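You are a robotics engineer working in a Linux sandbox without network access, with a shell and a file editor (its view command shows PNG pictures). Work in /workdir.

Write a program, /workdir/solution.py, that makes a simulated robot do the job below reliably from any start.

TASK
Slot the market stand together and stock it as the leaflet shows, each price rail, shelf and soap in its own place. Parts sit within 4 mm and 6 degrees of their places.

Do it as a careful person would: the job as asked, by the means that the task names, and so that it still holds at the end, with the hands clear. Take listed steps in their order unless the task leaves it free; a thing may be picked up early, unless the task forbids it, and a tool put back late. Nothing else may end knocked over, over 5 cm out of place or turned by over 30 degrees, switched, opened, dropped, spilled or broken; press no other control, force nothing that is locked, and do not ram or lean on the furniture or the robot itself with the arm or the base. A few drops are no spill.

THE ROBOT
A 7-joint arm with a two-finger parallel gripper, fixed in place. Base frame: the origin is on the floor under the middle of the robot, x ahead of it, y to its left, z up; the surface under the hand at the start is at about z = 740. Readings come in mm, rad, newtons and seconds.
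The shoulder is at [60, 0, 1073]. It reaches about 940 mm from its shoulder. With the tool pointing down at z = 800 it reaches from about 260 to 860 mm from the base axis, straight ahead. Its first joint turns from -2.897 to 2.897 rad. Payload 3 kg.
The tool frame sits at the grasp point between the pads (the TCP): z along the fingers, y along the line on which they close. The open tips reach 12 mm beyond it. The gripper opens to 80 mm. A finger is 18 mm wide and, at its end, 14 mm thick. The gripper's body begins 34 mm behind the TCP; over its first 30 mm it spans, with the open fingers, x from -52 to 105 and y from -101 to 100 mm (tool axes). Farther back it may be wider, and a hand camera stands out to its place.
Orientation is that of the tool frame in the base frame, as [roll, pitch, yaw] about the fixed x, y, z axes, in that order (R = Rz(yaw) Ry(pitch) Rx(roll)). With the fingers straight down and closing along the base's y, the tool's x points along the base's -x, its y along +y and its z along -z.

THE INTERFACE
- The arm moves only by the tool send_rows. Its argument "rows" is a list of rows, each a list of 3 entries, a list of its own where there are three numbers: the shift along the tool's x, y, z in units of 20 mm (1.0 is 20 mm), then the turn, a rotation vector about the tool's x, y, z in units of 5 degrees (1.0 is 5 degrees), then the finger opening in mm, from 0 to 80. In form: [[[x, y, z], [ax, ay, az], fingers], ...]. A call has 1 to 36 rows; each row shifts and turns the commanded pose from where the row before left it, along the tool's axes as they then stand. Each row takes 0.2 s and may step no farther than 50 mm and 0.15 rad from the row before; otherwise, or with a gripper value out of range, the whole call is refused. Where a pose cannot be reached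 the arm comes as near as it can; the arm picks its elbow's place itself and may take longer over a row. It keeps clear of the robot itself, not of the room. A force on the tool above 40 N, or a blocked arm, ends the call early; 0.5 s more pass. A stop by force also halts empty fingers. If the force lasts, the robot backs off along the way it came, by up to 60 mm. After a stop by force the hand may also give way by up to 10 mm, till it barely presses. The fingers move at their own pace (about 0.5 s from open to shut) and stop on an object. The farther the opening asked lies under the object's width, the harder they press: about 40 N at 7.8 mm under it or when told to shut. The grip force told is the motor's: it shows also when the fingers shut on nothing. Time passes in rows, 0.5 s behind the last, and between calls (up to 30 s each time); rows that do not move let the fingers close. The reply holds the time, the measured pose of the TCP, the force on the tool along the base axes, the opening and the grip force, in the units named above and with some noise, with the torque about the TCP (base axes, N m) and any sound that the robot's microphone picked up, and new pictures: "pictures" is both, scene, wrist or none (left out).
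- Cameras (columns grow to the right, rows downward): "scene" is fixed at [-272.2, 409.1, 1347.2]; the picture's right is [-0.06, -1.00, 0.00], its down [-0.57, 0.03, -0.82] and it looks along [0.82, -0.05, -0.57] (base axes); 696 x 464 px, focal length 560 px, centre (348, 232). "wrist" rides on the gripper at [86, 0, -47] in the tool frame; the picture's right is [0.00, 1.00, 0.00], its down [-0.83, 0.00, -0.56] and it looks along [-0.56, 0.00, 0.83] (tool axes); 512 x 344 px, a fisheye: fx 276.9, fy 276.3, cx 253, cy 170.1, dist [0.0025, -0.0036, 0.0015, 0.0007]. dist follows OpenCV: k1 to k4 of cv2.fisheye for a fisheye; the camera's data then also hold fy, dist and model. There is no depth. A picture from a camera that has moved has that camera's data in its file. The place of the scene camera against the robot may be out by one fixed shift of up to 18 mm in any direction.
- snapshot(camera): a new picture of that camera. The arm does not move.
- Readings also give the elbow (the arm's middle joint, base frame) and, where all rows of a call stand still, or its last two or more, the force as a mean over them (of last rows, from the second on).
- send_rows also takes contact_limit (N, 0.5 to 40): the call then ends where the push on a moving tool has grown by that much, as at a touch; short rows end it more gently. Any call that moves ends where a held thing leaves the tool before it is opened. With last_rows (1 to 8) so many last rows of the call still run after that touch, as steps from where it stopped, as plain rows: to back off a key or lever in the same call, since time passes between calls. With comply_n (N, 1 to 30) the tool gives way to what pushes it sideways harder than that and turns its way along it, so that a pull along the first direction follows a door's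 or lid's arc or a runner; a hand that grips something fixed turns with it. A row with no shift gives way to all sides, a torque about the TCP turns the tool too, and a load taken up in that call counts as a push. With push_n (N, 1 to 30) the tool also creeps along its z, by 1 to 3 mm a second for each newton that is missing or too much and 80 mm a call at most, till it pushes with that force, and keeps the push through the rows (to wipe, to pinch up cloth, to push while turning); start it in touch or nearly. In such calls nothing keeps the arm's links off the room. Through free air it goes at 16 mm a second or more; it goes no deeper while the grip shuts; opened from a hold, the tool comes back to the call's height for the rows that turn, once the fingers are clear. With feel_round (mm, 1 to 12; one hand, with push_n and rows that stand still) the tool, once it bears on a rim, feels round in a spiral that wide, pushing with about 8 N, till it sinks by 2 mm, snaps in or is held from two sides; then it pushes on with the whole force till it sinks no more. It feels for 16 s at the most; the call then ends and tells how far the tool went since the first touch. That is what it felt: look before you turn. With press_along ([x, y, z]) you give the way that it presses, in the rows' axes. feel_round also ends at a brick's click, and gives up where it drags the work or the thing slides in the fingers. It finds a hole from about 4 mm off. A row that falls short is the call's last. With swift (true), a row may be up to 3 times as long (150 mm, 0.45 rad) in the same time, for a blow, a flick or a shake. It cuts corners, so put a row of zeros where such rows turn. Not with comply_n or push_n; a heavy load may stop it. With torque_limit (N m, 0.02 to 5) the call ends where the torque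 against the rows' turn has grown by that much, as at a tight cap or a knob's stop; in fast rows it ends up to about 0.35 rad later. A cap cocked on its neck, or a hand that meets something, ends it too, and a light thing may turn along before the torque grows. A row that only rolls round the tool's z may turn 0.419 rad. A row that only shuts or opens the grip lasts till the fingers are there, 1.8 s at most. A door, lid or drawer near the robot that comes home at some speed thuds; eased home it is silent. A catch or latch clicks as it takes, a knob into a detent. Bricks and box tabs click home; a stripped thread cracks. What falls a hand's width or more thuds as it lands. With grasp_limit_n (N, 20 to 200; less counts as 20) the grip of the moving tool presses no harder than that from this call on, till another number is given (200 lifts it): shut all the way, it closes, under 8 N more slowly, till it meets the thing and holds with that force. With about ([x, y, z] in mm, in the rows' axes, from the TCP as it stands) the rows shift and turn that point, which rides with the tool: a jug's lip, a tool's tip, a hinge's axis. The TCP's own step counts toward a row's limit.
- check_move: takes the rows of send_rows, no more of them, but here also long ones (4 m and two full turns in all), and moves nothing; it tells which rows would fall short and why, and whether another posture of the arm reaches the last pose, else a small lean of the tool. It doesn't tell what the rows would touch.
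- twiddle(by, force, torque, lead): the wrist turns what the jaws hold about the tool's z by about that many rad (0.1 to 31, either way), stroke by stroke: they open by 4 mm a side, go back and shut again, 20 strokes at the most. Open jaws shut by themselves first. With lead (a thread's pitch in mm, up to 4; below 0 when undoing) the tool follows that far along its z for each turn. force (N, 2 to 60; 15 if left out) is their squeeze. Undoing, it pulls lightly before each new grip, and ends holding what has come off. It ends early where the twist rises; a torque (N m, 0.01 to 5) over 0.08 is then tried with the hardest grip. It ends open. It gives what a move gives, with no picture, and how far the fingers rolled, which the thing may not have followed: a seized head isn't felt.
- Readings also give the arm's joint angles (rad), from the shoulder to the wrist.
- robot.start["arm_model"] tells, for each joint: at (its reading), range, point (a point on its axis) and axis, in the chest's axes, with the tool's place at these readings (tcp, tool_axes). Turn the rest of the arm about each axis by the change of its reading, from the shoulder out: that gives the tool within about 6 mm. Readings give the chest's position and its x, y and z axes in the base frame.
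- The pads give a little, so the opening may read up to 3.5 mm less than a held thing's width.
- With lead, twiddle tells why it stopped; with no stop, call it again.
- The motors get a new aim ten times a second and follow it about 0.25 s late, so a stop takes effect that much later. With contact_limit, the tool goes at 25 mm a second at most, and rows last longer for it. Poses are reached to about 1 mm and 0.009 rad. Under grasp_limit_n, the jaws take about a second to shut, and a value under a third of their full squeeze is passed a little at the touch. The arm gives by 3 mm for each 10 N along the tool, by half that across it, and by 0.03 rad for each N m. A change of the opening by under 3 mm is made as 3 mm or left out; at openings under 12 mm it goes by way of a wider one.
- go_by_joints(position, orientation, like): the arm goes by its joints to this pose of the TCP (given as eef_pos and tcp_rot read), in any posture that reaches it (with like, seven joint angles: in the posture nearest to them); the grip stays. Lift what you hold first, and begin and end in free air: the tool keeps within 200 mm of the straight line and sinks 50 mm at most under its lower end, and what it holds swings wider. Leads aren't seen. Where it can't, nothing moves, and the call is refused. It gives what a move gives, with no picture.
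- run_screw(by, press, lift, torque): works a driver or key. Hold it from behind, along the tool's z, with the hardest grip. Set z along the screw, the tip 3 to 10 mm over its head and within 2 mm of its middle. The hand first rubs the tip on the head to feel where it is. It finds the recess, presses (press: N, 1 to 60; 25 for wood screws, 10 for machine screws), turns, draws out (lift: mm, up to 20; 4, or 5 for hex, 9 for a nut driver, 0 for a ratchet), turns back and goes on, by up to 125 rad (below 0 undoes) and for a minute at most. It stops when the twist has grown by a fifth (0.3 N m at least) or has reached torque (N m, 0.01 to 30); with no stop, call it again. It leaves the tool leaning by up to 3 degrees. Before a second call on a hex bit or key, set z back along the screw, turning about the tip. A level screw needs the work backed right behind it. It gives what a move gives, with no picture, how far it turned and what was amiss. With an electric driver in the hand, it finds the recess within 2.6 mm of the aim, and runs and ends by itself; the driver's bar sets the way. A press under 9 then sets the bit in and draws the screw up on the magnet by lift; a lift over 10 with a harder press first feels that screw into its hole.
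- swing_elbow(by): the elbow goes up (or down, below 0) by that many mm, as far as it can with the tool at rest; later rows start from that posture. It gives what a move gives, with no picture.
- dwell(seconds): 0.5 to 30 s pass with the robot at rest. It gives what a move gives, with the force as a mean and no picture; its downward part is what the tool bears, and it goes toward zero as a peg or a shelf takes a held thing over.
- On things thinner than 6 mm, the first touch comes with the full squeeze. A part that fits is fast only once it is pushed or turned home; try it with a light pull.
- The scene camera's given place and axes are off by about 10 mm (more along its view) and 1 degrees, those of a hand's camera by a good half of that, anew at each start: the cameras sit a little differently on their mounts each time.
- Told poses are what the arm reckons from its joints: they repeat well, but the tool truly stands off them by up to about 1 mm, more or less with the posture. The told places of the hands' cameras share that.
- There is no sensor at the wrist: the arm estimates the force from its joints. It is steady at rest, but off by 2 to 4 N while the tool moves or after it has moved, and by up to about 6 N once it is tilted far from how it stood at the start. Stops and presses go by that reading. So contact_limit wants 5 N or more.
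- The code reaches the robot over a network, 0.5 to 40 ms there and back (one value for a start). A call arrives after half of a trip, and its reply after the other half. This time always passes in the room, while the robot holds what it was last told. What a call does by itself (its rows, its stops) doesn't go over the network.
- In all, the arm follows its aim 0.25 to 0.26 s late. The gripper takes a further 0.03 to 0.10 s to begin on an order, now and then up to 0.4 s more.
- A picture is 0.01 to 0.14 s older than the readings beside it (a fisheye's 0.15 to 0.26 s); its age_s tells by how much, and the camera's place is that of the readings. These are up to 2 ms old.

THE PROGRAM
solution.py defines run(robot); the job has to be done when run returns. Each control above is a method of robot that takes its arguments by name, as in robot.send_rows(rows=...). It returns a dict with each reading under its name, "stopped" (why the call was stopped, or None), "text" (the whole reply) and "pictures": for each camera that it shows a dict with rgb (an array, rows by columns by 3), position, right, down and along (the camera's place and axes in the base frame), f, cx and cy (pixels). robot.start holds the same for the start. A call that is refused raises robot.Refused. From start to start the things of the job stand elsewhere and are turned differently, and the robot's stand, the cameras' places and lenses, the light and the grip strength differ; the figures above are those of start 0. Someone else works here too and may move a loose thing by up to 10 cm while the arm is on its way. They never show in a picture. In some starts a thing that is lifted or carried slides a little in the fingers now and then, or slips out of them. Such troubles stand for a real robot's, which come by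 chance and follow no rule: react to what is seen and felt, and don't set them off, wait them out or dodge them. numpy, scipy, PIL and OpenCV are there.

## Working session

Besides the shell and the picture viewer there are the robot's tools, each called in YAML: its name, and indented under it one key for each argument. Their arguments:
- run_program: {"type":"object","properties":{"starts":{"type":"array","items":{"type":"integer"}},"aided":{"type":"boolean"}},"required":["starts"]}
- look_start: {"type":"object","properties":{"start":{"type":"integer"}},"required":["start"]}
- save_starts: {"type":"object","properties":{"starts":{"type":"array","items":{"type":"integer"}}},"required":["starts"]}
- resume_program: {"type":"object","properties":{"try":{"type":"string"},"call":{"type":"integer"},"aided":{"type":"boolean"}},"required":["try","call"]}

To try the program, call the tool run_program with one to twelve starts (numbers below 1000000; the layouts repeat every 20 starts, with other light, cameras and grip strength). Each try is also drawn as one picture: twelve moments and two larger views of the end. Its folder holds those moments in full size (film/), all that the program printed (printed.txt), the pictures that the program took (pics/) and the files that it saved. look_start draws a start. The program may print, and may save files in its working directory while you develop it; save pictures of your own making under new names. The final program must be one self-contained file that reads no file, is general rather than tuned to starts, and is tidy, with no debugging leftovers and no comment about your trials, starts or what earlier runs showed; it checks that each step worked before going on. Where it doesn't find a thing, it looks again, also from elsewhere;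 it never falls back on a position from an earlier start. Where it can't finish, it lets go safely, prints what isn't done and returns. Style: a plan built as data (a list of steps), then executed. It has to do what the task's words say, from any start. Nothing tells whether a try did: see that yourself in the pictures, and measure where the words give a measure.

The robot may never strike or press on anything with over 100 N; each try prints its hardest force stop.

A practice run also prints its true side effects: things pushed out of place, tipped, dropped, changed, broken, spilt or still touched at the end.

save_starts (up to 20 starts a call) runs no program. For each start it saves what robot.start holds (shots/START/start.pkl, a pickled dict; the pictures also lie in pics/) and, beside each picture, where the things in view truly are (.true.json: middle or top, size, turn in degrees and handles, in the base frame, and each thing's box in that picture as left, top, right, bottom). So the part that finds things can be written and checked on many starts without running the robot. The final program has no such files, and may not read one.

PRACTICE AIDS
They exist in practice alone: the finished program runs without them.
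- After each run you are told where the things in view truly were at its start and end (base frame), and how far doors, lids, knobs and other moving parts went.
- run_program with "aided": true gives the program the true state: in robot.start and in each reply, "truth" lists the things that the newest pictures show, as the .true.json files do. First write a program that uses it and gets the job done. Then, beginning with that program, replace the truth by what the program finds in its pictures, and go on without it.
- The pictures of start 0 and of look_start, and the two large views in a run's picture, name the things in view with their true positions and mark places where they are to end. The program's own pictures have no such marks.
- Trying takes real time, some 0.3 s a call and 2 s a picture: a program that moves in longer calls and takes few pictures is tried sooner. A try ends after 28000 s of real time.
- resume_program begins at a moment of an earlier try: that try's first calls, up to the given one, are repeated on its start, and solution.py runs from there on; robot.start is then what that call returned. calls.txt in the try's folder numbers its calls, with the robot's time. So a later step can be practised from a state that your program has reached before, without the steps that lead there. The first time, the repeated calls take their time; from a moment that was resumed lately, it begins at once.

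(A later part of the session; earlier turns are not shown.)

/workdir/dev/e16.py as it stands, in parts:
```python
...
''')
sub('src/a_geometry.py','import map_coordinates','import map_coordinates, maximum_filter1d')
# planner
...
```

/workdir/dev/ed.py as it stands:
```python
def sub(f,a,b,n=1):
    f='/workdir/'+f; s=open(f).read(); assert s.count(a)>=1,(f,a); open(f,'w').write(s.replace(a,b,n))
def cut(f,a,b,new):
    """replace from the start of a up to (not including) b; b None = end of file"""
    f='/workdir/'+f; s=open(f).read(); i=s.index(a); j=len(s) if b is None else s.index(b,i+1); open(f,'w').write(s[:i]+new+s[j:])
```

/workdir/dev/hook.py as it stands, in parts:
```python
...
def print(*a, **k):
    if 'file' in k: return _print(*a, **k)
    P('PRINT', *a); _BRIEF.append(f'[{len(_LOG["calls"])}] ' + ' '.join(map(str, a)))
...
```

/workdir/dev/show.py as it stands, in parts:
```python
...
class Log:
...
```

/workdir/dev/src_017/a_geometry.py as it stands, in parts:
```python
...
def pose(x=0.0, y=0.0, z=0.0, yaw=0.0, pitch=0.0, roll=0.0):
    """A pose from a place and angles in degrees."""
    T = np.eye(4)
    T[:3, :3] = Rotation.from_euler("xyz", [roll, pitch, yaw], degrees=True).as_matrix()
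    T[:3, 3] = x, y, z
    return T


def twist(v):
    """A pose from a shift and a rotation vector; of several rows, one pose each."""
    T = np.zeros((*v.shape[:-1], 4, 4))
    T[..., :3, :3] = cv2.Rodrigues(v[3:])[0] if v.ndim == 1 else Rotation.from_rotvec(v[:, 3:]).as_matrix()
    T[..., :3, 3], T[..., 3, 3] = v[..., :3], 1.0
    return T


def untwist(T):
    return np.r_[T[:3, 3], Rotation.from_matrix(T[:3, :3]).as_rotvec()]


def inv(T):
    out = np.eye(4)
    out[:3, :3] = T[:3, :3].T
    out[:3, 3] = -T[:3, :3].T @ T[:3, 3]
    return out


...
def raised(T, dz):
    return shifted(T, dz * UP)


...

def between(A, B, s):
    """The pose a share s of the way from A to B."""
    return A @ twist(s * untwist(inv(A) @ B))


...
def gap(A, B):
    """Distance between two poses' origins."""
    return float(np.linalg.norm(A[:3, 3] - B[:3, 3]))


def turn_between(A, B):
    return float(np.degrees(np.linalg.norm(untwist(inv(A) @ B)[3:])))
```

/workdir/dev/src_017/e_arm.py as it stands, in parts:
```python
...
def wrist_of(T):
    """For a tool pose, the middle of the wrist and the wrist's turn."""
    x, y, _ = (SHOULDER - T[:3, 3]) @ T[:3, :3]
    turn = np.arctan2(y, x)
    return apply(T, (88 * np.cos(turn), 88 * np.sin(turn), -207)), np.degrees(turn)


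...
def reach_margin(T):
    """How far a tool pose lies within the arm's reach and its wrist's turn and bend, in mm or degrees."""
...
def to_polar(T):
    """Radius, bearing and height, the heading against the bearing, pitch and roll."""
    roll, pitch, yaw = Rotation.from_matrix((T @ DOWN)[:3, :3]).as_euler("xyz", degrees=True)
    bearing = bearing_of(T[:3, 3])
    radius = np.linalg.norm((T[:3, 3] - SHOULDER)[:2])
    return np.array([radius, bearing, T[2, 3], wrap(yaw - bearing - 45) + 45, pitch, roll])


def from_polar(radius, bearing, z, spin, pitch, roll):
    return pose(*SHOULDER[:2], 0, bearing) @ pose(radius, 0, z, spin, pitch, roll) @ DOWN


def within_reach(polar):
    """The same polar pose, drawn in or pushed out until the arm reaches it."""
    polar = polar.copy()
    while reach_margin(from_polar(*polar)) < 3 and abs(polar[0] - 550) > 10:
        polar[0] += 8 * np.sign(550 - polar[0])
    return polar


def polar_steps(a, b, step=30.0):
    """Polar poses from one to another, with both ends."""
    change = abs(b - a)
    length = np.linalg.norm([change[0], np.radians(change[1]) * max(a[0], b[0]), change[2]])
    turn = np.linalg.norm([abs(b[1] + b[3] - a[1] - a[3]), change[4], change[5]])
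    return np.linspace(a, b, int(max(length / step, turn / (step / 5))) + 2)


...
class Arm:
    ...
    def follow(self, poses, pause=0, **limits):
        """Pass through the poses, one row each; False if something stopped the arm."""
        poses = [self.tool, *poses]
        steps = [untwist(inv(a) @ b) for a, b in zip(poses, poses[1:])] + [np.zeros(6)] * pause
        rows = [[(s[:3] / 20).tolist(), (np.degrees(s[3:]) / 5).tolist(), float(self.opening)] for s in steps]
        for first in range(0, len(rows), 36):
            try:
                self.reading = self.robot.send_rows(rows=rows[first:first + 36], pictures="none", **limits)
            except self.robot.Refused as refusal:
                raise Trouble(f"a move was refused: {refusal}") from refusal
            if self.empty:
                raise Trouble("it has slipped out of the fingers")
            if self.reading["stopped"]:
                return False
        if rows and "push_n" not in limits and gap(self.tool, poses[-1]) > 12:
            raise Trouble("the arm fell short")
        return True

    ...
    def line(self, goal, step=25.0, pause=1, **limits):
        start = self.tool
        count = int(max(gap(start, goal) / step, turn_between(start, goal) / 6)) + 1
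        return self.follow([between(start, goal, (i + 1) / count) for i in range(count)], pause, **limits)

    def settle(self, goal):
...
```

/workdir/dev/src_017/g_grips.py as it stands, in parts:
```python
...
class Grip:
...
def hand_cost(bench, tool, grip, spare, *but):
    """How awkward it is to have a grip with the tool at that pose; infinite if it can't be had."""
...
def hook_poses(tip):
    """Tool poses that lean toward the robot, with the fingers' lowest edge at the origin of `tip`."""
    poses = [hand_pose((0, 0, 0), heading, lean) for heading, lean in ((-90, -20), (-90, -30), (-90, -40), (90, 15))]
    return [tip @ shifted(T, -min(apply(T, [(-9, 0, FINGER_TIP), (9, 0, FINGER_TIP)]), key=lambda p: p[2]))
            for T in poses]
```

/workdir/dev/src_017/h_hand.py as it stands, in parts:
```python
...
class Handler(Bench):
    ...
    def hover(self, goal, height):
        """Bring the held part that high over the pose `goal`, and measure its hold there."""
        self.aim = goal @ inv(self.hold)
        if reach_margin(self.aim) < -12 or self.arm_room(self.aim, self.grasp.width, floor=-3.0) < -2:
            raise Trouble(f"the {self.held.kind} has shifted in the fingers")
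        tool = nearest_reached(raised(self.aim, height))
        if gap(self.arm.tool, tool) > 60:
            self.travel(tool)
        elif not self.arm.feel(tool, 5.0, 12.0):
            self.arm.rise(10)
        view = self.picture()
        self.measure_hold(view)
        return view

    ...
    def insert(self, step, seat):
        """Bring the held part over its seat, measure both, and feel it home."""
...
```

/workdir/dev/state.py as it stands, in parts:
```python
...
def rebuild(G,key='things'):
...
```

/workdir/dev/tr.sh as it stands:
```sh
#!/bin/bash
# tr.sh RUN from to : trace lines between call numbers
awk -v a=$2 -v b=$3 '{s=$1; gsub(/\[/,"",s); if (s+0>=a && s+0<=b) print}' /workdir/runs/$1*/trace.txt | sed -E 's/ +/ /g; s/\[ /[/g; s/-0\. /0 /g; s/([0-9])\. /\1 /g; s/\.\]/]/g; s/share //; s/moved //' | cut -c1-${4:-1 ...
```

run_program:
  starts: [47,51,53,56,46,52,49,57,58,60]

```text
start 47: the program ran to its end; ended at 1296 s after 837 calls; force stops 0; side effects: none; picture: runs/017_start47/film.png
truly, at the start (base frame, mm): stand base middle [602.0, 519.0, 750.0], turned -49.0 degrees; stepped side panel middle [738.0, 394.0, 839.0], turned -52.0 degrees; stepped side panel middle [770.0, 353.0, 839.0], turned -52.0 degrees; price rail middle [636.0, 185.0, 761.0], turned -46.0 degrees; price rail middle [660.0, 208.0, 761.0], turned -46.0 degrees; price rail middle [613.0, 162.0, 761.0], turned -46.0 degrees; arched sign middle [684.0, 231.0, 784.0], turned -46.0 degrees; tin shelf middle [389.0, 715.0, 758.0], turned -35.0 degrees; soap shelf middle [435.0, 780.0, 758.0], turned -35.0 degrees; candle shelf middle [343.0, 649.0, 758.0], turned -35.0 degrees; balm tin middle [127.0, 629.0, 751.0], turned 70.0 degrees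; guest soap middle [357.0, 491.0, 763.0], turned 161.0 degrees; balm tin middle [228.0, 637.0, 751.0], turned 69.0 degrees; guest soap middle [404.0, 361.0, 763.0], turned -163.0 degrees; balm tin middle [254.0, 511.0, 751.0], turned 141.0 degrees; guest soap middle [306.0, 548.0, 763.0], turned -127.0 degrees
truly, at the end (base frame, mm): stand base middle [565.0, 488.0, 750.0], turned -52.0 degrees; stepped side panel middle [506.0, 563.0, 840.0], turned -52.0 degrees; stepped side panel middle [624.0, 412.0, 840.0], turned -52.0 degrees; price rail middle [501.0, 437.0, 779.0], turned -52.0 degrees; price rail middle [542.0, 470.0, 819.0], turned -52.0 degrees; price rail middle [583.0, 502.0, 859.0], turned -52.0 degrees; arched sign middle [626.0, 535.0, 941.0], turned -52.0 degrees; tin shelf middle [513.0, 447.0, 800.0], turned -52.0 degrees; soap shelf middle [555.0, 479.0, 840.0], turned -52.0 degrees; candle shelf middle [595.0, 512.0, 880.0], turned -52.0 degrees; balm tin middle [513.0, 447.0, 811.0], turned -57.0 degrees; guest soap middle [518.0, 527.0, 863.0], turned 128.0 degrees; balm tin middle [476.0, 495.0, 811.0], turned -58.0 degrees; guest soap middle [555.0, 479.0, 863.0], turned 128.0 degrees; balm tin middle [550.0, 399.0, 811.0], turned 13.0 degrees; guest soap middle [591.0, 431.0, 863.0], turned 128.0 degrees
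[62] panel: it has slipped out of the fingers
[837] The stand is built and stocked.
done 17/17 calls 837 pics 148 real 2088s cpu 211s mem 1100

start 51: the program ran to its end; ended at 1182 s after 784 calls; force stops 0; side effects: none; picture: runs/017_start51/film.png
truly, at the start (base frame, mm): stand base middle [497.0, 524.0, 750.0], turned -147.0 degrees; stepped side panel middle [694.0, 447.0, 839.0], turned -61.0 degrees; stepped side panel middle [719.0, 401.0, 839.0], turned -61.0 degrees; price rail middle [576.0, 197.0, 761.0], turned -56.0 degrees; price rail middle [604.0, 215.0, 761.0], turned -56.0 degrees; price rail middle [549.0, 178.0, 761.0], turned -56.0 degrees; arched sign middle [631.0, 234.0, 784.0], turned -56.0 degrees; tin shelf middle [322.0, 724.0, 758.0], turned -47.0 degrees; soap shelf middle [381.0, 778.0, 758.0], turned -47.0 degrees; candle shelf middle [263.0, 670.0, 758.0], turned -47.0 degrees; balm tin middle [126.0, 669.0, 751.0], turned -167.0 degrees; guest soap middle [318.0, 389.0, 763.0], turned 108.0 degrees; balm tin middle [199.0, 575.0, 751.0], turned -23.0 degrees; guest soap middle [347.0, 318.0, 763.0], turned -62.0 degrees; balm tin middle [144.0, 522.0, 751.0], turned 27.0 degrees; guest soap middle [219.0, 486.0, 763.0], turned 38.0 degrees
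truly, at the end (base frame, mm): stand base middle [500.0, 524.0, 750.0], turned -147.0 degrees; stepped side panel middle [582.0, 575.0, 840.0], turned 33.0 degrees; stepped side panel middle [420.0, 472.0, 840.0], turned 33.0 degrees; price rail middle [544.0, 456.0, 779.0], turned -147.0 degrees; price rail middle [516.0, 499.0, 819.0], turned -148.0 degrees; price rail middle [488.0, 543.0, 859.0], turned -148.0 degrees; arched sign middle [459.0, 589.0, 941.0], turned -148.0 degrees; tin shelf middle [536.0, 469.0, 800.0], turned 32.0 degrees; soap shelf middle [507.0, 513.0, 840.0], turned 33.0 degrees; candle shelf middle [480.0, 557.0, 880.0], turned -147.0 degrees; balm tin middle [536.0, 468.0, 811.0], turned 151.0 degrees; guest soap middle [457.0, 481.0, 863.0], turned -148.0 degrees; balm tin middle [486.0, 436.0, 811.0], turned -65.0 degrees; guest soap middle [506.0, 513.0, 863.0], turned 33.0 degrees; balm tin middle [587.0, 501.0, 811.0], turned -31.0 degrees; guest soap middle [558.0, 546.0, 863.0], turned 33.0 degrees
solution.py:2129: UserWarning: Gimbal lock detected. Setting third angle to zero since it is not possible to uniquely determine all angles.
  if isinstance(a, Move): return f'{a.cost:.1f} {_short(a.grip)} {_short(a.start)}->{_short(a.end)}'
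solution.py:2140: UserWarning: Gimbal lock detected. Setting third angle to zero since it is not possible to uniquely determine all angles.
  name != 'hover' and P(name, *map(_short, a)); _DEPTH[0] += 1
[784] The stand is built and stocked.
done 17/17 calls 784 pics 140 real 1723s cpu 165s mem 982

start 53: the program ran to its end; ended at 1107 s after 791 calls; force stops 0; side effects: none; picture: runs/017_start53/film.png
truly, at the start (base frame, mm): stand base middle [552.0, 489.0, 750.0], turned -50.0 degrees; stepped side panel middle [756.0, 391.0, 839.0], turned -26.0 degrees; stepped side panel middle [803.0, 369.0, 839.0], turned -26.0 degrees; price rail middle [671.0, 180.0, 761.0], turned -44.0 degrees; price rail middle [694.0, 204.0, 761.0], turned -44.0 degrees; price rail middle [648.0, 156.0, 761.0], turned -44.0 degrees; arched sign middle [717.0, 228.0, 784.0], turned -44.0 degrees; tin shelf middle [337.0, 661.0, 758.0], turned -41.0 degrees; soap shelf middle [389.0, 721.0, 758.0], turned -41.0 degrees; candle shelf middle [285.0, 600.0, 758.0], turned -41.0 degrees; balm tin middle [152.0, 538.0, 751.0], turned 102.0 degrees; guest soap middle [332.0, 335.0, 763.0], turned 108.0 degrees; balm tin middle [229.0, 521.0, 751.0], turned 148.0 degrees; guest soap middle [319.0, 448.0, 763.0], turned 58.0 degrees; balm tin middle [386.0, 412.0, 751.0], turned 99.0 degrees; guest soap middle [403.0, 328.0, 763.0], turned 48.0 degrees
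truly, at the end (base frame, mm): stand base middle [553.0, 489.0, 750.0], turned -49.0 degrees; stepped side panel middle [491.0, 562.0, 840.0], turned -49.0 degrees; stepped side panel middle [615.0, 416.0, 840.0], turned -49.0 degrees; price rail middle [492.0, 436.0, 779.0], turned -50.0 degrees; price rail middle [531.0, 470.0, 819.0], turned -50.0 degrees; price rail middle [570.0, 503.0, 859.0], turned -50.0 degrees; arched sign middle [612.0, 539.0, 941.0], turned -50.0 degrees; tin shelf middle [503.0, 446.0, 800.0], turned -50.0 degrees; soap shelf middle [543.0, 481.0, 840.0], turned -50.0 degrees; candle shelf middle [582.0, 514.0, 880.0], turned -50.0 degrees; balm tin middle [465.0, 493.0, 811.0], turned -56.0 degrees; guest soap middle [505.0, 527.0, 863.0], turned 130.0 degrees; balm tin middle [503.0, 446.0, 811.0], turned 6.0 degrees; guest soap middle [544.0, 481.0, 863.0], turned -50.0 degrees; balm tin middle [542.0, 400.0, 811.0], turned 124.0 degrees; guest soap middle [582.0, 436.0, 863.0], turned -49.0 degrees
[319] soap shelf: it has slipped out of the fingers
[791] The stand is built and stocked.
done 17/17 calls 791 pics 143 real 1706s cpu 207s mem 1018

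start 56: the program ran to its end; ended at 1108 s after 761 calls; force stops 0; side effects: none; picture: runs/017_start56/film.png
truly, at the start (base frame, mm): stand base middle [696.0, 331.0, 750.0], turned -46.0 degrees; stepped side panel middle [882.0, 243.0, 839.0], turned -49.0 degrees; stepped side panel middle [916.0, 203.0, 839.0], turned -49.0 degrees; price rail middle [794.0, 21.0, 761.0], turned -53.0 degrees; price rail middle [821.0, 41.0, 761.0], turned -53.0 degrees; price rail middle [768.0, 1.0, 761.0], turned -53.0 degrees; arched sign middle [847.0, 61.0, 784.0], turned -53.0 degrees; tin shelf middle [491.0, 565.0, 758.0], turned -44.0 degrees; soap shelf middle [546.0, 622.0, 758.0], turned -44.0 degrees; candle shelf middle [435.0, 507.0, 758.0], turned -44.0 degrees; balm tin middle [464.0, 227.0, 751.0], turned 29.0 degrees; guest soap middle [622.0, 182.0, 763.0], turned -152.0 degrees; balm tin middle [301.0, 413.0, 751.0], turned -162.0 degrees; guest soap middle [454.0, 314.0, 763.0], turned 111.0 degrees; balm tin middle [395.0, 376.0, 751.0], turned 71.0 degrees; guest soap middle [542.0, 233.0, 763.0], turned -84.0 degrees
truly, at the end (base frame, mm): stand base middle [696.0, 333.0, 750.0], turned -46.0 degrees; stepped side panel middle [629.0, 401.0, 840.0], turned -46.0 degrees; stepped side panel middle [764.0, 264.0, 840.0], turned -46.0 degrees; price rail middle [639.0, 276.0, 779.0], turned 135.0 degrees; price rail middle [676.0, 312.0, 819.0], turned 135.0 degrees; price rail middle [713.0, 349.0, 859.0], turned -45.0 degrees; arched sign middle [752.0, 387.0, 941.0], turned -45.0 degrees; tin shelf middle [650.0, 287.0, 800.0], turned -46.0 degrees; soap shelf middle [687.0, 323.0, 840.0], turned -45.0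 degrees; candle shelf middle [725.0, 360.0, 880.0], turned -45.0 degrees; balm tin middle [692.0, 243.0, 811.0], turned -60.0 degrees; guest soap middle [644.0, 365.0, 863.0], turned 134.0 degrees; balm tin middle [649.0, 286.0, 811.0], turned 78.0 degrees; guest soap middle [687.0, 323.0, 863.0], turned 135.0 degrees; balm tin middle [607.0, 330.0, 811.0], turned -34.0 degrees; guest soap middle [730.0, 281.0, 863.0], turned -45.0 degrees
[761] The stand is built and stocked.
done 17/17 calls 761 pics 135 real 1765s cpu 179s mem 976

start 46: the program ran to its end; ended at 1640 s after 1039 calls; force stops 0; side effects: none; picture: runs/017_start46/film.png
truly, at the start (base frame, mm): stand base middle [559.0, 326.0, 750.0], turned -45.0 degrees; stepped side panel middle [733.0, 205.0, 839.0], turned -66.0 degrees; stepped side panel middle [755.0, 158.0, 839.0], turned -66.0 degrees; price rail middle [604.0, -19.0, 761.0], turned -44.0 degrees; price rail middle [627.0, 5.0, 761.0], turned -44.0 degrees; price rail middle [581.0, -43.0, 761.0], turned -44.0 degrees; arched sign middle [650.0, 29.0, 784.0], turned -44.0 degrees; tin shelf middle [364.0, 532.0, 758.0], turned -40.0 degrees; soap shelf middle [415.0, 593.0, 758.0], turned -40.0 degrees; candle shelf middle [312.0, 471.0, 758.0], turned -40.0 degrees; balm tin middle [122.0, 454.0, 751.0], turned 127.0 degrees; guest soap middle [320.0, 340.0, 763.0], turned 176.0 degrees; balm tin middle [264.0, 418.0, 751.0], turned -142.0 degrees; guest soap middle [324.0, 272.0, 763.0], turned -146.0 degrees; balm tin middle [162.0, 372.0, 751.0], turned 96.0 degrees; guest soap middle [425.0, 237.0, 763.0], turned -172.0 degrees
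truly, at the end (base frame, mm): stand base middle [558.0, 327.0, 750.0], turned -47.0 degrees; stepped side panel middle [624.0, 257.0, 840.0], turned -47.0 degrees; stepped side panel middle [493.0, 397.0, 840.0], turned -47.0 degrees; price rail middle [499.0, 272.0, 779.0], turned -47.0 degrees; price rail middle [537.0, 308.0, 819.0], turned 133.0 degrees; price rail middle [575.0, 343.0, 859.0], turned 133.0 degrees; arched sign middle [616.0, 381.0, 941.0], turned 133.0 degrees; tin shelf middle [510.0, 283.0, 800.0], turned -47.0 degrees; soap shelf middle [549.0, 319.0, 840.0], turned -47.0 degrees; candle shelf middle [587.0, 354.0, 880.0], turned -47.0 degrees; balm tin middle [551.0, 239.0, 811.0], turned 28.0 degrees; guest soap middle [508.0, 363.0, 863.0], turned 133.0 degrees; balm tin middle [509.0, 282.0, 811.0], turned -144.0 degrees; guest soap middle [549.0, 319.0, 863.0], turned 133.0 degrees; balm tin middle [469.0, 326.0, 811.0], turned -27.0 degrees; guest soap middle [591.0, 275.0, 863.0], turned 133.0 degrees
solution.py:2129: UserWarning: Gimbal lock detected. Setting third angle to zero since it is not possible to uniquely determine all angles.
  if isinstance(a, Move): return f'{a.cost:.1f} {_short(a.grip)} {_short(a.start)}->{_short(a.end)}'
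[454] candle: the candle isn't where it was
[474] candle: it has slipped out of the fingers
[598] green soap: it has slipped out of the fingers
[760] tin: it has slipped out of the fingers
[849] tin: it has slipped out of the fingers
[922] tin: the fingers met something on their way to the tin
[1039] The stand is built and stocked.
done 17/17 calls 1039 pics 190 real 2223s cpu 330s mem 1060

start 52: the program ran to its end; ended at 2307 s after 1340 calls; force stops 0; side effects: none; picture: runs/017_start52/film.png
truly, at the start (base frame, mm): stand base middle [539.0, 379.0, 750.0], turned -39.0 degrees; stepped side panel middle [672.0, 213.0, 839.0], turned -43.0 degrees; stepped side panel middle [711.0, 177.0, 839.0], turned -43.0 degrees; price rail middle [578.0, 15.0, 761.0], turned -43.0 degrees; price rail middle [600.0, 39.0, 761.0], turned -43.0 degrees; price rail middle [555.0, -9.0, 761.0], turned -43.0 degrees; arched sign middle [623.0, 63.0, 784.0], turned -43.0 degrees; tin shelf middle [279.0, 527.0, 758.0], turned -44.0 degrees; soap shelf middle [335.0, 584.0, 758.0], turned -44.0 degrees; candle shelf middle [224.0, 469.0, 758.0], turned -44.0 degrees; balm tin middle [93.0, 482.0, 751.0], turned -152.0 degrees; guest soap middle [379.0, 255.0, 763.0], turned -39.0 degrees; balm tin middle [212.0, 355.0, 751.0], turned -72.0 degrees; guest soap middle [358.0, 336.0, 763.0], turned -97.0 degrees; balm tin middle [280.0, 254.0, 751.0], turned 104.0 degrees; guest soap middle [514.0, 205.0, 763.0], turned -45.0 degrees
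truly, at the end (base frame, mm): stand base middle [537.0, 378.0, 750.0], turned -39.0 degrees; stepped side panel middle [612.0, 318.0, 840.0], turned -39.0 degrees; stepped side panel middle [463.0, 439.0, 840.0], turned -39.0 degrees; price rail middle [487.0, 316.0, 779.0], turned 141.0 degrees; price rail middle [520.0, 356.0, 819.0], turned -39.0 degrees; price rail middle [552.0, 396.0, 859.0], turned 141.0 degrees; arched sign middle [587.0, 439.0, 941.0], turned -39.0 degrees; tin shelf middle [496.0, 328.0, 800.0], turned -39.0 degrees; soap shelf middle [529.0, 369.0, 840.0], turned -39.0 degrees; candle shelf middle [563.0, 409.0, 880.0], turned -39.0 degrees; balm tin middle [33.0, 533.0, 758.0], turned 154.0 degrees; guest soap middle [483.0, 407.0, 863.0], turned -39.0 degrees; balm tin middle [496.0, 327.0, 811.0], turned 143.0 degrees; guest soap middle [530.0, 369.0, 863.0], turned -39.0 degrees; balm tin middle [449.0, 365.0, 811.0], turned -26.0 degrees; guest soap middle [576.0, 331.0, 863.0], turned -39.0 degrees
solution.py:2129: UserWarning: Gimbal lock detected. Setting third angle to zero since it is not possible to uniquely determine all angles.
  if isinstance(a, Move): return f'{a.cost:.1f} {_short(a.grip)} {_short(a.start)}->{_short(a.end)}'
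[566] pink soap: it has slipped out of the fingers
[650] blue soap: it has slipped out of the fingers
[732] tin: it has slipped out of the fingers
[923] tin: the tin is nowhere to be seen
[969] tin: the tin is nowhere to be seen
[1015] tin: the tin is nowhere to be seen
[1340] Not done: tin (pocket 3 of the lowest shelf)
done 16/17 calls 1340 pics 312 real 2710s cpu 458s mem 1100

start 49: the program ran to its end; ended at 1346 s after 609 calls; force stops 0; side effects: none; picture: runs/017_start49/film.png
truly, at the start (base frame, mm): stand base middle [496.0, 421.0, 750.0], turned 115.0 degrees; stepped side panel middle [669.0, 266.0, 839.0], turned -60.0 degrees; stepped side panel middle [694.0, 221.0, 839.0], turned -60.0 degrees; price rail middle [555.0, 75.0, 761.0], turned -46.0 degrees; price rail middle [579.0, 98.0, 761.0], turned -46.0 degrees; price rail middle [532.0, 52.0, 761.0], turned -46.0 degrees; arched sign middle [603.0, 121.0, 784.0], turned -46.0 degrees; tin shelf middle [273.0, 601.0, 758.0], turned -45.0 degrees; soap shelf middle [329.0, 658.0, 758.0], turned -45.0 degrees; candle shelf middle [217.0, 544.0, 758.0], turned -45.0 degrees; balm tin middle [145.0, 512.0, 751.0], turned -123.0 degrees; guest soap middle [244.0, 322.0, 763.0], turned -57.0 degrees; balm tin middle [162.0, 391.0, 751.0], turned -86.0 degrees; guest soap middle [177.0, 720.0, 763.0], turned 71.0 degrees; balm tin middle [257.0, 388.0, 751.0], turned 131.0 degrees; guest soap middle [417.0, 163.0, 763.0], turned -77.0 degrees
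truly, at the end (base frame, mm): stand base middle [497.0, 422.0, 750.0], turned 115.0 degrees; stepped side panel middle [538.0, 335.0, 841.0], turned -65.0 degrees; stepped side panel middle [456.0, 509.0, 840.0], turned -65.0 degrees; price rail middle [424.0, 387.0, 779.0], turned -65.0 degrees; price rail middle [471.0, 409.0, 819.0], turned -65.0 degrees; price rail middle [518.0, 431.0, 859.0], turned -65.0 degrees; arched sign middle [729.0, 270.0, 800.0], turned -150.0 degrees; tin shelf middle [283.0, 508.0, 767.0], turned -53.0 degrees; soap shelf middle [329.0, 658.0, 758.0], turned -45.0 degrees; candle shelf middle [217.0, 544.0, 758.0], turned -45.0 degrees; balm tin middle [145.0, 512.0, 751.0], turned -123.0 degrees; guest soap middle [244.0, 322.0, 763.0], turned -57.0 degrees; balm tin middle [162.0, 391.0, 751.0], turned -86.0 degrees; guest soap middle [177.0, 720.0, 763.0], turned 71.0 degrees; balm tin middle [257.0, 388.0, 751.0], turned 131.0 degrees; guest soap middle [417.0, 163.0, 763.0], turned -77.0 degrees
[283] tin shelf: it has slipped out of the fingers
[324] tin shelf: it has slipped out of the fingers
[374] tin shelf: the tin shelf is nowhere to be seen
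[420] tin shelf: the tin shelf can't be reached
[439] tin shelf: the tin shelf can't be reached
[485] tin shelf: the tin shelf is nowhere to be seen
[609] Not done: tin shelf (lowest tabs), soap shelf (middle tabs), candle shelf (top tabs), sign (posts), candle (pocket 1 of the top shelf), candle (pocket 2 of the top shelf), green soap (pocket 1 of the middle shelf), pink soap (pocket 2 of the middle shelf), blue soap (pocket 3 of the middle shelf), tin (pocket 1 of the lowest shelf), tin (pocket 2 of the lowest shelf), tin (pocket 3 of th
done 5/17 calls 609 pics 149 real 1958s cpu 544s mem 1277

start 57: the program ran to its end; ended at 1335 s after 867 calls; force stops 0; side effects: none; picture: runs/017_start57/film.png
truly, at the start (base frame, mm): stand base middle [435.0, 544.0, 750.0], turned -129.0 degrees; stepped side panel middle [646.0, 405.0, 839.0], turned -41.0 degrees; stepped side panel middle [685.0, 372.0, 839.0], turned -41.0 degrees; price rail middle [512.0, 199.0, 761.0], turned -40.0 degrees; price rail middle [533.0, 225.0, 761.0], turned -40.0 degrees; price rail middle [491.0, 174.0, 761.0], turned -40.0 degrees; arched sign middle [554.0, 250.0, 784.0], turned -40.0 degrees; tin shelf middle [267.0, 752.0, 758.0], turned -43.0 degrees; soap shelf middle [321.0, 810.0, 758.0], turned -43.0 degrees; candle shelf middle [212.0, 694.0, 758.0], turned -43.0 degrees; balm tin middle [54.0, 635.0, 751.0], turned -22.0 degrees; guest soap middle [249.0, 369.0, 763.0], turned -48.0 degrees; balm tin middle [21.0, 580.0, 751.0], turned 123.0 degrees; guest soap middle [330.0, 333.0, 763.0], turned -172.0 degrees; balm tin middle [203.0, 552.0, 751.0], turned 48.0 degrees; guest soap middle [189.0, 454.0, 763.0], turned 35.0 degrees
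truly, at the end (base frame, mm): stand base middle [439.0, 546.0, 750.0], turned -129.0 degrees; stepped side panel middle [499.0, 621.0, 840.0], turned 51.0 degrees; stepped side panel middle [378.0, 471.0, 840.0], turned 51.0 degrees; price rail middle [501.0, 496.0, 779.0], turned -129.0 degrees; price rail middle [461.0, 528.0, 819.0], turned -129.0 degrees; price rail middle [421.0, 561.0, 859.0], turned -129.0 degrees; arched sign middle [378.0, 595.0, 941.0], turned -129.0 degrees; tin shelf middle [488.0, 505.0, 800.0], turned 51.0 degrees; soap shelf middle [448.0, 538.0, 840.0], turned 51.0 degrees; candle shelf middle [408.0, 571.0, 880.0], turned -129.0 degrees; balm tin middle [451.0, 458.0, 811.0], turned -92.0 degrees; guest soap middle [411.0, 492.0, 863.0], turned 51.0 degrees; balm tin middle [490.0, 505.0, 811.0], turned 85.0 degrees; guest soap middle [448.0, 539.0, 863.0], turned -129.0 degrees; balm tin middle [527.0, 551.0, 811.0], turned 175.0 degrees; guest soap middle [486.0, 586.0, 863.0], turned 51.0 degrees
[335] soap shelf: it has slipped out of the fingers
[778] tin: it has slipped out of the fingers
[867] The stand is built and stocked.
done 17/17 calls 867 pics 156 real 2036s cpu 261s mem 928

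start 58: the program ran to its end; ended at 408 s after 195 calls; force stops 0; side effects: none; picture: runs/017_start58/film.png
truly, at the start (base frame, mm): stand base middle [783.0, -131.0, 750.0], turned 2.0 degrees; stepped side panel middle [799.0, -383.0, 839.0], turned -118.0 degrees; stepped side panel middle [775.0, -429.0, 839.0], turned -118.0 degrees; price rail middle [569.0, -447.0, 761.0], turned -89.0 degrees; price rail middle [602.0, -446.0, 761.0], turned -89.0 degrees; price rail middle [536.0, -447.0, 761.0], turned -89.0 degrees; arched sign middle [635.0, -446.0, 784.0], turned -89.0 degrees; tin shelf middle [800.0, 114.0, 758.0], turned -92.0 degrees; soap shelf middle [880.0, 111.0, 758.0], turned -92.0 degrees; candle shelf middle [720.0, 117.0, 758.0], turned -92.0 degrees; balm tin middle [557.0, 161.0, 751.0], turned -81.0 degrees; guest soap middle [550.0, -101.0, 763.0], turned -113.0 degrees; balm tin middle [550.0, 15.0, 751.0], turned -168.0 degrees; guest soap middle [611.0, -39.0, 763.0], turned 60.0 degrees; balm tin middle [630.0, 76.0, 751.0], turned -88.0 degrees; guest soap middle [629.0, 167.0, 763.0], turned -123.0 degrees
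truly, at the end (base frame, mm): stand base middle [783.0, -131.0, 750.0], turned 2.0 degrees; stepped side panel middle [799.0, -383.0, 839.0], turned -118.0 degrees; stepped side panel middle [775.0, -429.0, 839.0], turned -118.0 degrees; price rail middle [569.0, -447.0, 761.0], turned -89.0 degrees; price rail middle [602.0, -446.0, 761.0], turned -89.0 degrees; price rail middle [536.0, -447.0, 761.0], turned -89.0 degrees; arched sign middle [635.0, -446.0, 784.0], turned -89.0 degrees; tin shelf middle [800.0, 114.0, 758.0], turned -92.0 degrees; soap shelf middle [880.0, 111.0, 758.0], turned -92.0 degrees; candle shelf middle [720.0, 117.0, 758.0], turned -92.0 degrees; balm tin middle [557.0, 161.0, 751.0], turned -81.0 degrees; guest soap middle [550.0, -101.0, 763.0], turned -113.0 degrees; balm tin middle [550.0, 15.0, 751.0], turned -168.0 degrees; guest soap middle [600.0, -15.0, 763.0], turned 60.0 degrees; balm tin middle [630.0, 76.0, 751.0], turned -88.0 degrees; guest soap middle [629.0, 167.0, 763.0], turned -123.0 degrees
[54] panel: the arm fell short
[118] panel: a move was refused: row 7 steps farther than a row can; nothing moved
[126] panel: a move was refused: row 7 steps farther than a row can; nothing moved
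[134] panel: a move was refused: row 7 steps farther than a row can; nothing moved
[142] panel: a move was refused: row 7 steps farther than a row can; nothing moved
[150] panel: a move was refused: row 7 steps farther than a row can; nothing moved
[186] Not done: panel (left groove), panel (right groove), tin rail (lowest slots), soap rail (middle slots), candle rail (top slots), tin shelf (lowest tabs), soap shelf (middle tabs), candle shelf (top tabs), sign (posts), candle (pocket 1 of the top s
done 0/17 calls 186 pics 32 real 829s cpu 132s mem 384

start 60: the program ran to its end; ended at 1169 s after 811 calls; force stops 0; side effects: none; picture: runs/017_start60/film.png
truly, at the start (base frame, mm): stand base middle [605.0, 392.0, 750.0], turned -45.0 degrees; stepped side panel middle [782.0, 270.0, 839.0], turned -61.0 degrees; stepped side panel middle [808.0, 224.0, 839.0], turned -61.0 degrees; price rail middle [676.0, 65.0, 761.0], turned -51.0 degrees; price rail middle [701.0, 86.0, 761.0], turned -51.0 degrees; price rail middle [650.0, 44.0, 761.0], turned -51.0 degrees; arched sign middle [727.0, 107.0, 784.0], turned -51.0 degrees; tin shelf middle [412.0, 606.0, 758.0], turned -40.0 degrees; soap shelf middle [463.0, 668.0, 758.0], turned -40.0 degrees; candle shelf middle [361.0, 545.0, 758.0], turned -40.0 degrees; balm tin middle [222.0, 569.0, 751.0], turned -122.0 degrees; guest soap middle [513.0, 241.0, 763.0], turned 46.0 degrees; balm tin middle [288.0, 470.0, 751.0], turned -145.0 degrees; guest soap middle [321.0, 410.0, 763.0], turned -113.0 degrees; balm tin middle [402.0, 388.0, 751.0], turned 75.0 degrees; guest soap middle [437.0, 275.0, 763.0], turned 119.0 degrees
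truly, at the end (base frame, mm): stand base middle [606.0, 392.0, 750.0], turned -46.0 degrees; stepped side panel middle [540.0, 462.0, 840.0], turned -46.0 degrees; stepped side panel middle [672.0, 322.0, 840.0], turned -46.0 degrees; price rail middle [547.0, 336.0, 779.0], turned -46.0 degrees; price rail middle [585.0, 372.0, 819.0], turned -46.0 degrees; price rail middle [623.0, 408.0, 859.0], turned -46.0 degrees; arched sign middle [662.0, 446.0, 941.0], turned -46.0 degrees; tin shelf middle [558.0, 347.0, 800.0], turned -46.0 degrees; soap shelf middle [597.0, 384.0, 840.0], turned -46.0 degrees; candle shelf middle [635.0, 419.0, 880.0], turned -46.0 degrees; balm tin middle [517.0, 390.0, 811.0], turned 118.0 degrees; guest soap middle [555.0, 428.0, 863.0], turned -46.0 degrees; balm tin middle [558.0, 346.0, 811.0], turned 93.0 degrees; guest soap middle [597.0, 384.0, 863.0], turned 134.0 degrees; balm tin middle [599.0, 303.0, 811.0], turned 119.0 degrees; guest soap middle [638.0, 340.0, 863.0], turned 133.0 degrees
[811] The stand is built and stocked.
done 17/17 calls 811 pics 147 real 1793s cpu 203s mem 1055
```

```bash
cd /workdir; cp -r src dev/src_017; cd dev; ./tr.sh 017_start58 36 130 220 | head -90
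```

```text
[37 102s] fit#1 pink soap [v9] 0.96 n 76 [-0.4 0.5 0.3 0 0 0 ]
[40 106s] fit#2 pink soap [v9,v10] 0.82 n 130 [0.1 -0.6 0.1 0 0 0 ]
[42 109s] feel free end-goal [0 -0.4 -0.1] F [0.3, -0.9, 1.8]
[48 115s] grip (0, 25) -> 40.0 23.8 F [0.6, -0.3, 2.0]
[49 116s] set_down [600 -15 739.7 0 0 -120 ]
[50 116s] !! None | out of reach, approached as far as the arm can: row 19 (row 19: joint 7 at its end (1 is at the shoulder); short by 1.0 mm and 0.105 rad)
[50 122s] feel free end-goal [4.3 -8.4 -7.3] F [0.5, 0.3, 0.5]
[53 123s] fit#3 pink soap HELD [v11,v12] 0.98 n 58 [1.9 -0.1 -0.4 0 0.4 0 ]
[54 123s] !! None | out of reach, approached as far as the arm can: row 1 (row 1: joint 7 at its end (1 is at the shoulder); short by 3.0 mm and 0.105 rad)
[54 124s] PRINT panel: the arm fell short
[54 124s] recover
[55 124s] !! None | out of reach, approached as far as the arm can: row 3 (row 3: joint 7 at its end (1 is at the shoulder); short by 5.0 mm and 0.0 rad)
[55 125s] put_back
[55 125s] set_down [610.5 -38.2 740.6 -0.1 0 60.3]
[56 131s] feel free end-goal [0.1 0 0.2] F [1.3, 1.8, 0.4]
[59 132s] fit#4 pink soap HELD [v13,v14] 1.00 n 23 [-0.7 -0.2 0.6 0.1 -0.4 0 ]
[59 132s] fit#5 pink soap HELD [v13,v14] 0.50 n 5 [-6.5 0 -11 0 0.1 0 ]
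[59 132s] fit#6 pink soap HELD [v13,v14] 0.82 n 9 [-15.1 0 -3.4 0 -7.9 0 ]
[59 132s] fit#7 pink soap HELD [v13,v14] 0.31 n 21 [9 0 12.4 0 -1 0 ]
[59 132s] fit#8 pink soap HELD [v13,v14] 0.61 n 22 [9 0 -0.5 0 4.7 0 ]
[59 132s] fit#9 pink soap HELD [v13,v14] 1.00 n 23 [2.2 -0.2 -0.9 0.1 8.2 -0.1]
[59 132s] fit#10 pink soap HELD [v13,v14] 1.00 n 23 [-0.7 -0.2 0.6 0.1 -0.4 0 ]
[59 132s] fit#11 pink soap HELD [v13,v14] 0.90 n 19 [-4.7 -0.3 4.4 0.1 -7.4 -0.1]
[59 132s] fit#12 pink soap HELD [v13,v14] 0.81 n 17 [-7.7 -0.1 9.9 0 -9.6 0 ]
[59 132s] fit#13 pink soap HELD [v13,v14] 0.73 n 16 [-9.7 0 11.5 0.1 -19.1 -0.1]
[59 132s] fit#14 pink soap HELD [v13,v14] 0.34 n 10 [-12.1 -0.1 5.6 0 -7 0 ]
[59 132s] fit#15 pink soap HELD [v13,v14] 0.50 n 5 [-11.6 0 0.9 0 3.6 0 ]
[60 137s] feel free end-goal [-0.1 0.6 -0.4] F [0.6, 0.3, 0.8]
[63 138s] fit#16 pink soap HELD [v15,v16] 1.00 n 23 [-0.9 -0.3 0.6 0.1 -0.4 -0.1]
[63 138s] fit#17 pink soap HELD [v15,v16] 0.63 n 33 [-1.1 -0.4 17.9 0.2 1.7 -0.1]
[63 138s] fit#18 pink soap HELD [v15,v16] 0.54 n 7 [-0.2 0 -11.2 0 -5.2 0 ]
[63 138s] fit#19 pink soap HELD [v15,v16] 0.58 n 14 [-14.1 0 0 0 -13.5 0 ]
[63 138s] fit#20 pink soap HELD [v15,v16] 0.59 n 22 [6.9 0 2.2 0 2.7 0 ]
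[63 138s] fit#21 pink soap HELD [v15,v16] 1.00 n 23 [0.9 -0.3 -0.3 0.1 10.2 -0.1]
[63 138s] fit#22 pink soap HELD [v15,v16] 1.00 n 23 [-0.9 -0.3 0.6 0.1 -0.4 -0.1]
[63 138s] fit#23 pink soap HELD [v15,v16] 0.95 n 20 [-4 -0.2 3.5 0.1 -7.5 -0.1]
[63 138s] fit#24 pink soap HELD [v15,v16] 0.81 n 17 [-7.9 -0.1 9.8 0.1 -9.6 -0.1]
[63 138s] fit#25 pink soap HELD [v15,v16] 0.43 n 19 [-9.9 0 11.7 0 -0.2 0 ]
[63 138s] fit#26 pink soap HELD [v15,v16] 0.30 n 9 [-11.7 0 7.6 0 -3.1 0 ]
[63 138s] fit#27 pink soap HELD [v15,v16] 0.50 n 5 [-10 0 0.1 0 4 0 ]
[63 138s] lower [610.5 -38.2 740.6 -0.1 0 60.3] 4.0
[68 146s] feel TOUCH end-goal [-0.2 0.1 4.2] F [0.2, -0.1, 1.1]
[68 146s] -> lower True
[73 152s] attempt panel
[73 152s] missing []
[73 152s] place_base
[73 152s] set_aside pink soap [base]
[73 152s] shift pink soap 12 grips [base]
[73 152s] take pink soap 4.2 grip[0 0 30 0 -15 90] [610 -37.8 740.6 0 0 60.3]->[600 -15 739.7 0 0 60 ]
[73 152s] straighten_arm
[80 174s] fit#28 pink soap [v17] 0.91 n 72 [0.9 2.4 0.2 0 0 0.4]
[83 177s] fit#29 pink soap [v17,v18] 0.88 n 139 [-0.1 -0.3 0.2 0 0 0 ]
[85 180s] feel free end-goal [0.6 0.6 -0.3] F [0.4, 1.4, 1.1]
[91 186s] grip (0, 25) -> 40.0 24.3 F [-0.2, 0.7, -0.4]
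[92 188s] set_down [600 -15 739.7 0 0 60 ]
[93 189s] feel free end-goal [-0.3 1.1 -0.5] F [1.6, 0.0, 0.0]
[96 190s] fit#30 pink soap HELD [v19,v20] 1.00 n 36 [0.9 0 0.7 0 -0.2 0 ]
[97 193s] feel free end-goal [0 0 0.2] F [0.8, 0.5, 1.3]
[100 194s] fit#31 pink soap HELD [v21,v22] 1.00 n 23 [-0.2 -0.1 0.1 0 -0.1 0 ]
[100 194s] fit#32 pink soap HELD [v21,v22] 0.50 n 6 [-10.1 0 -1.8 0 -7.6 0 ]
[100 194s] fit#33 pink soap HELD [v21,v22] 0.91 n 10 [-11 0 -2.4 0 -5.5 0 ]
[100 194s] fit#34 pink soap HELD [v21,v22] 0.58 n 14 [-7.7 0 -1 0 -12.6 0 ]
[100 194s] fit#35 pink soap HELD [v21,v22] 0.49 n 26 [10.5 0 1 0 2.5 0 ]
[100 194s] fit#36 pink soap HELD [v21,v22] 1.00 n 23 [2.5 0 -0.7 0 9 0 ]
[100 194s] fit#37 pink soap HELD [v21,v22] 1.00 n 23 [-0.2 -0.1 0.1 0 -0.1 0 ]
[100 194s] fit#38 pink soap HELD [v21,v22] 0.95 n 20 [-4.5 -0.1 3.7 0 -5.9 0 ]
[100 194s] fit#39 pink soap HELD [v21,v22] 0.81 n 17 [-8.4 -0.1 9.3 0 -9.6 0 ]
[100 194s] fit#40 pink soap HELD [v21,v22] 0.47 n 20 [-9.1 0.1 9.2 0 0 0 ]
[100 194s] fit#41 pink soap HELD [v21,v22] 0.35 n 15 [-9.5 0.2 10.8 0 -10.2 0 ]
[100 194s] fit#42 pink soap HELD [v21,v22] 0.40 n 4 [-8.9 0 -0.1 0 7.1 0 ]
[100 194s] lower [600 -15 739.7 0 0 60 ] 4.0
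[105 202s] feel TOUCH end-goal [-0.3 -0.2 4.4] F [0.1, -0.1, 2.5]
[105 202s] -> lower True
[110 208s] -> shift True
[110 208s] -> set_aside True
[115 218s] fit#43 stand [v23] 1.00 n 294 [0 0.1 0 0 0 0 ]
[115 218s] drag base [917.5 -125.3 748.7 0 0 -88 ] 80 32
[118 228s] PRINT panel: a move was refused: row 7 steps farther than a row can; nothing moved
[118 228s] recover
[119 229s] attempt panel
[119 229s] missing []
[119 229s] place_base
[123 239s] fit#44 stand [v24] 1.00 n 294 [0.2 0 0.3 0 0 0 ]
[123 239s] drag base [917.3 -125.5 748.7 0 0 -88 ] 80 32
[126 249s] PRINT panel: a move was refused: row 7 steps farther than a row can; nothing moved
[126 249s] recover
[127 252s] attempt panel
[127 252s] missing []
[127 252s] place_base
```

```bash
cd /workdir/dev; cat > t50.py <<'EOF'
from state import *
G=Log(sys.argv[1]); C=G.L['calls']
for i in map(int,sys.argv[2:]):
    n,k,r=C[i]
    if 'eef_pos' not in r: continue
    T=pose(*r['eef_pos'],*np.degrees(r['tcp_rot'])[::-1])
    print(i,n,len(k.get('rows',[])),'polar',to_polar(T).round(),'turn',round(wrist_of(T)[1]),'rm',round(reach_margin(T)),'J',np.degrees(r['joint angles']).round())
EOF
python t50.py 017_start58 36 40 48 49 50 52 53 54 55 56 112 113 115 116 117; python - <<'EOF'
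import sys; sys.path.insert(0,'/workdir/dev')
from state import *
G=Log('017_start58'); b=rebuild(G)
tip=pose(917.5,-125.3,748.7,-88)
for T in hook_poses(tip): print(to_polar(T).round(), reach_margin(T), reach_margin(raised(T,25)), within_reach(to_polar(raised(T,25))).round(), hand_cost(b,T,Grip(np.eye(4),0,80,least=-1.),0))
EOF
```

```text
40 send_rows 2 polar [557.  -4. 792. 154. -15.   0.] turn 157 rm 40 J [  30.   41.  -37.  112.   38.   55. -181.]
48 send_rows 6 polar [551.  -4. 800. 154. -15.   0.] turn 157 rm 40 J [  31.   40.  -38.  113.   37.   55. -181.]
49 send_rows 30 polar [545.  -2. 811. -99. -15.   0.] turn -106 rm 1 J [ -67.   74.   77.  119.  -89.   85. -208.]
50 send_rows 2 polar [545.  -2. 811. -99. -15.   0.] turn -106 rm 1 J [ -67.   74.   77.  119.  -89.   85. -208.]
53 send_rows 12 polar [545.  -2. 811. -99. -15.   0.] turn -106 rm 1 J [ -67.   74.   77.  119.  -89.   85. -208.]
54 send_rows 5 polar [545.  -3. 821. -99. -15.   0.] turn -106 rm 1 J [ -69.   77.   80.  119.  -91.   89. -209.]
55 send_rows 18 polar [550.  -4. 819. 155. -15.  -0.] turn 157 rm 40 J [ -72.   82.   80.  110.  -72.   85. -116.]
56 send_rows 2 polar [550.  -4. 819. 155. -15.  -0.] turn 157 rm 40 J [ -72.   82.   80.  110.  -72.   85. -116.]
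112 send_rows 3 polar [694. -10. 943.  -0.   9.   0.] turn 0 rm 69 J [ 10.  42. -27.  79.  19.  73. -10.]
113 send_rows 2 polar [694. -10. 944.  -0.   9.   0.] turn 0 rm 69 J [ 10.  42. -27.  79.  19.  73. -10.]
115 send_rows 1 polar [694. -10. 944.  -0.   9.   0.] turn 0 rm 69 J [ 10.  42. -27.  79.  19.  73. -10.]
116 send_rows 3 polar [694. -10. 944.  -0.   9.   0.] turn 0 rm 69 J [ 10.  42. -27.  79.  19.  73. -10.]
117 send_rows 36 polar [801.  -8. 828. 186.  30.   0.] turn -172 rm 9 J [ -20.   55.   13.   83.  -19.   14. -176.]
[871.  -8. 763. 190.  20.   0.] -17.886042060684076 -13.358370865057736 [847.  -8. 788. 190.  20.   0.] inf
[868.  -8. 764. 190.  30.   0.] 2.151850691312177 2.449051978742034 [556.  -8. 789. 190.  30.   0.] 5.929006698823125
[866.  -8. 764. 190.  40.  -0.] -1.879831330343677 -1.2775784237385324 [554.  -8. 789. 190.  40.  -0.] inf
[872.  -8. 763.  10. -15.   0.] -31.232098696152434 -27.192964880812497 [840.  -8. 788.  10. -15.   0.] inf
```

```bash
cd /workdir/dev; cat ed.py; cat > e17.py <<'EOF'
from ed import *
cut('e_arm','def within_reach','def polar_steps','''def within_reach(polar):
    """The same polar pose, drawn in or pushed out for as far as that helps the arm to reach it."""
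    def margin(polar):
        return min(3.0, reach_margin(from_polar(*polar)))

    for step in np.outer((-8, 8), np.eye(6)[0]) if margin(polar) < 3 else ():
        while margin(polar + step) > margin(polar) + 0.8:
            polar = polar + step
    return polar


''')
sub('e_arm','''        poses = [self.tool, *poses]
''','''        poses = [self.tool, *(T for ends in zip([self.tool, *poses], poses) for T in strides(*ends, 45, 8))]
''')
sub('e_arm','''"""Pass through the poses, one row each; False''','''"""Pass through the poses; False''')
sub('e_arm','''        start = self.tool
        count = int(max(gap(start, goal) / step, turn_between(start, goal) / 6)) + 1
        return self.follow([between(start, goal, (i + 1) / count) for i in range(count)], pause, **limits)
''','''        return self.follow(strides(self.tool, goal, step, 6), pause, **limits)
''')
sub('a_geometry','''def between(A, B, s):
    """The pose a share s of the way from A to B."""
    return A @ twist(s * untwist(inv(A) @ B))
''','''def strides(A, B, step, turn):
    """Poses after A and up to B, no farther apart than that step and turn."""
    count = int(max(gap(A, B) / step, turn_between(A, B) / turn)) + 1
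    return [A @ twist((i + 1) / count * untwist(inv(A) @ B)) for i in range(count)]
''')
sub('h_hand','''        if gap(self.arm.tool, tool) > 60:
''','''        if gap(self.arm.tool, tool) > 60 or turn_between(self.arm.tool, tool) > 30:
''')
EOF
python e17.py; grep -n "between(" ../src/*.py | grep -v turn_between; ./tr.sh 017_start52 732 930 200 | grep -v "fit#" | head -70
```

```text
def sub(f,a,b,n=1):
    f='/workdir/'+f; s=open(f).read(); assert s.count(a)>=1,(f,a); open(f,'w').write(s.replace(a,b,n))
def cut(f,a,b,new):
    """replace from the start of a up to (not including) b; b None = end of file"""
    f='/workdir/'+f; s=open(f).read(); i=s.index(a); j=len(s) if b is None else s.index(b,i+1); open(f,'w').write(s[:i]+new+s[j:])
../src/a_geometry.py:81:def between(A, B, s):
../src/e_arm.py:134:        return self.follow([between(start, goal, (i + 1) / count) for i in range(count)], pause, **limits)
[732 1057s] PRINT tin: it has slipped out of the fingers
[732 1057s] recover
[735 1060s] find_again tin
[782 1156s] attempt tin
[782 1156s] take tin 7.2 grip[0 0 20 0 -15 90] [278.9 253.4 740.8 0 0 90 ]->[449.6 365.8 801.2 0 0 -39.1]
[782 1156s] straighten_arm
[793 1182s] feel free end-goal [0.2 0.3 0.1] F [-0.2, 1.7, 1.4]
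[799 1188s] grip (0, 25) -> 34.8 23.7 F [-1.4, 2.4, -0.3]
[800 1190s] insert tin [-60 -65 60.4 0 0 0 ]
[805 1201s] feel free end-goal [0.1 0.2 0.1] F [-0.4, 1.5, -0.5]
[808 1202s] lower [449.4 366.4 801.7 0 0 -39.2] 4.0
[813 1208s] feel TOUCH end-goal [0 0.3 3.6] F [0.0, 1.6, 1.9]
[813 1208s] -> lower True
[823 1220s] sits tin [v151]
[823 1220s] -> sits True
[823 1220s] attempt tin
[823 1220s] take tin 7.7 grip[0 0 20 0 -15 90] [212 354.3 740.7 0 0 104.9]->[496.1 328.4 801.2 0 0 -39.2]
[823 1220s] straighten_arm
[835 1242s] feel free end-goal [-0.9 -0.7 0.3] F [1.3, 3.2, 0.5]
[841 1248s] grip (0, 25) -> 35.0 24.0 F [0.0, 2.4, -1.5]
[842 1250s] insert tin [0 -65 60.4 0 0 0 ]
[847 1261s] feel free end-goal [-0.8 -0.1 -0.3] F [-0.1, 2.7, 0.0]
[850 1262s] lower [495.6 328.3 801.8 0 0 -39.2] 4.0
[855 1268s] feel free end-goal [0.2 0 2.9] F [-1.2, -0.2, 6.7]
[855 1268s] -> lower True
[865 1280s] sits tin [v158]
[865 1280s] -> sits True
[865 1280s] attempt tin
[865 1280s] shift tin 4 grips
[865 1280s] -> shift False
[865 1280s] clear_way tin [542.8 290.3 801.2 0 0 -39.2] 4 grips
[865 1280s] -> clear_way False
[865 1280s] shift tin 148 grips
[865 1280s] take tin 19.7 grip[0 0 12 0 -60 180] [428 317.4 794.9 -33 -48.7 -109.7]->[420 266.2 758.8 90 -90 0 ]
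[865 1280s] straighten_arm
[876 1326s] find_again tin
[923 1418s] PRINT tin: the tin is nowhere to be seen
[923 1418s] recover
[924 1426s] attempt tin
[924 1426s] shift tin 4 grips
[924 1426s] -> shift False
[924 1426s] clear_way tin [542.8 290.3 801.2 0 0 -39.2] 4 grips
[924 1426s] -> clear_way False
[924 1426s] shift tin 148 grips
[924 1426s] -> shift False
[924 1426s] clear_way tin [542.8 290.3 801.2 0 0 -39.2] 148 grips
[924 1426s] -> clear_way False
[924 1426s] find_again tinTraceback (most recent call last):
  File "/workdir/dev/e17.py", line 2, in <module>
    cut('e_arm','def within_reach','def polar_steps','''def within_reach(polar):
    ~~~^^^^^^^^^^^^^^^^^^^^^^^^^^^^^^^^^^^^^^^^^^^^^^^^^^^^^^^^^^^^^^^^^^^^^^^^^
        """The same polar pose, drawn in or pushed out for as far as that helps the arm to reach it."""
        ^^^^^^^^^^^^^^^^^^^^^^^^^^^^^^^^^^^^^^^^^^^^^^^^^^^^^^^^^^^^^^^^^^^^^^^^^^^^^^^^^^^^^^^^^^^^^^^
    ...<8 lines>...
    
    
    ''')
    ^^^^
  File "/workdir/dev/ed.py", line 5, in cut
    f='/workdir/'+f; s=open(f).read(); i=s.index(a); j=len(s) if b is None else s.index(b,i+1); open(f,'w').write(s[:i]+new+s[j:])
                       ~~~~^^^
FileNotFoundError: [Errno 2] No such file or directory: '/workdir/e_arm'
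```

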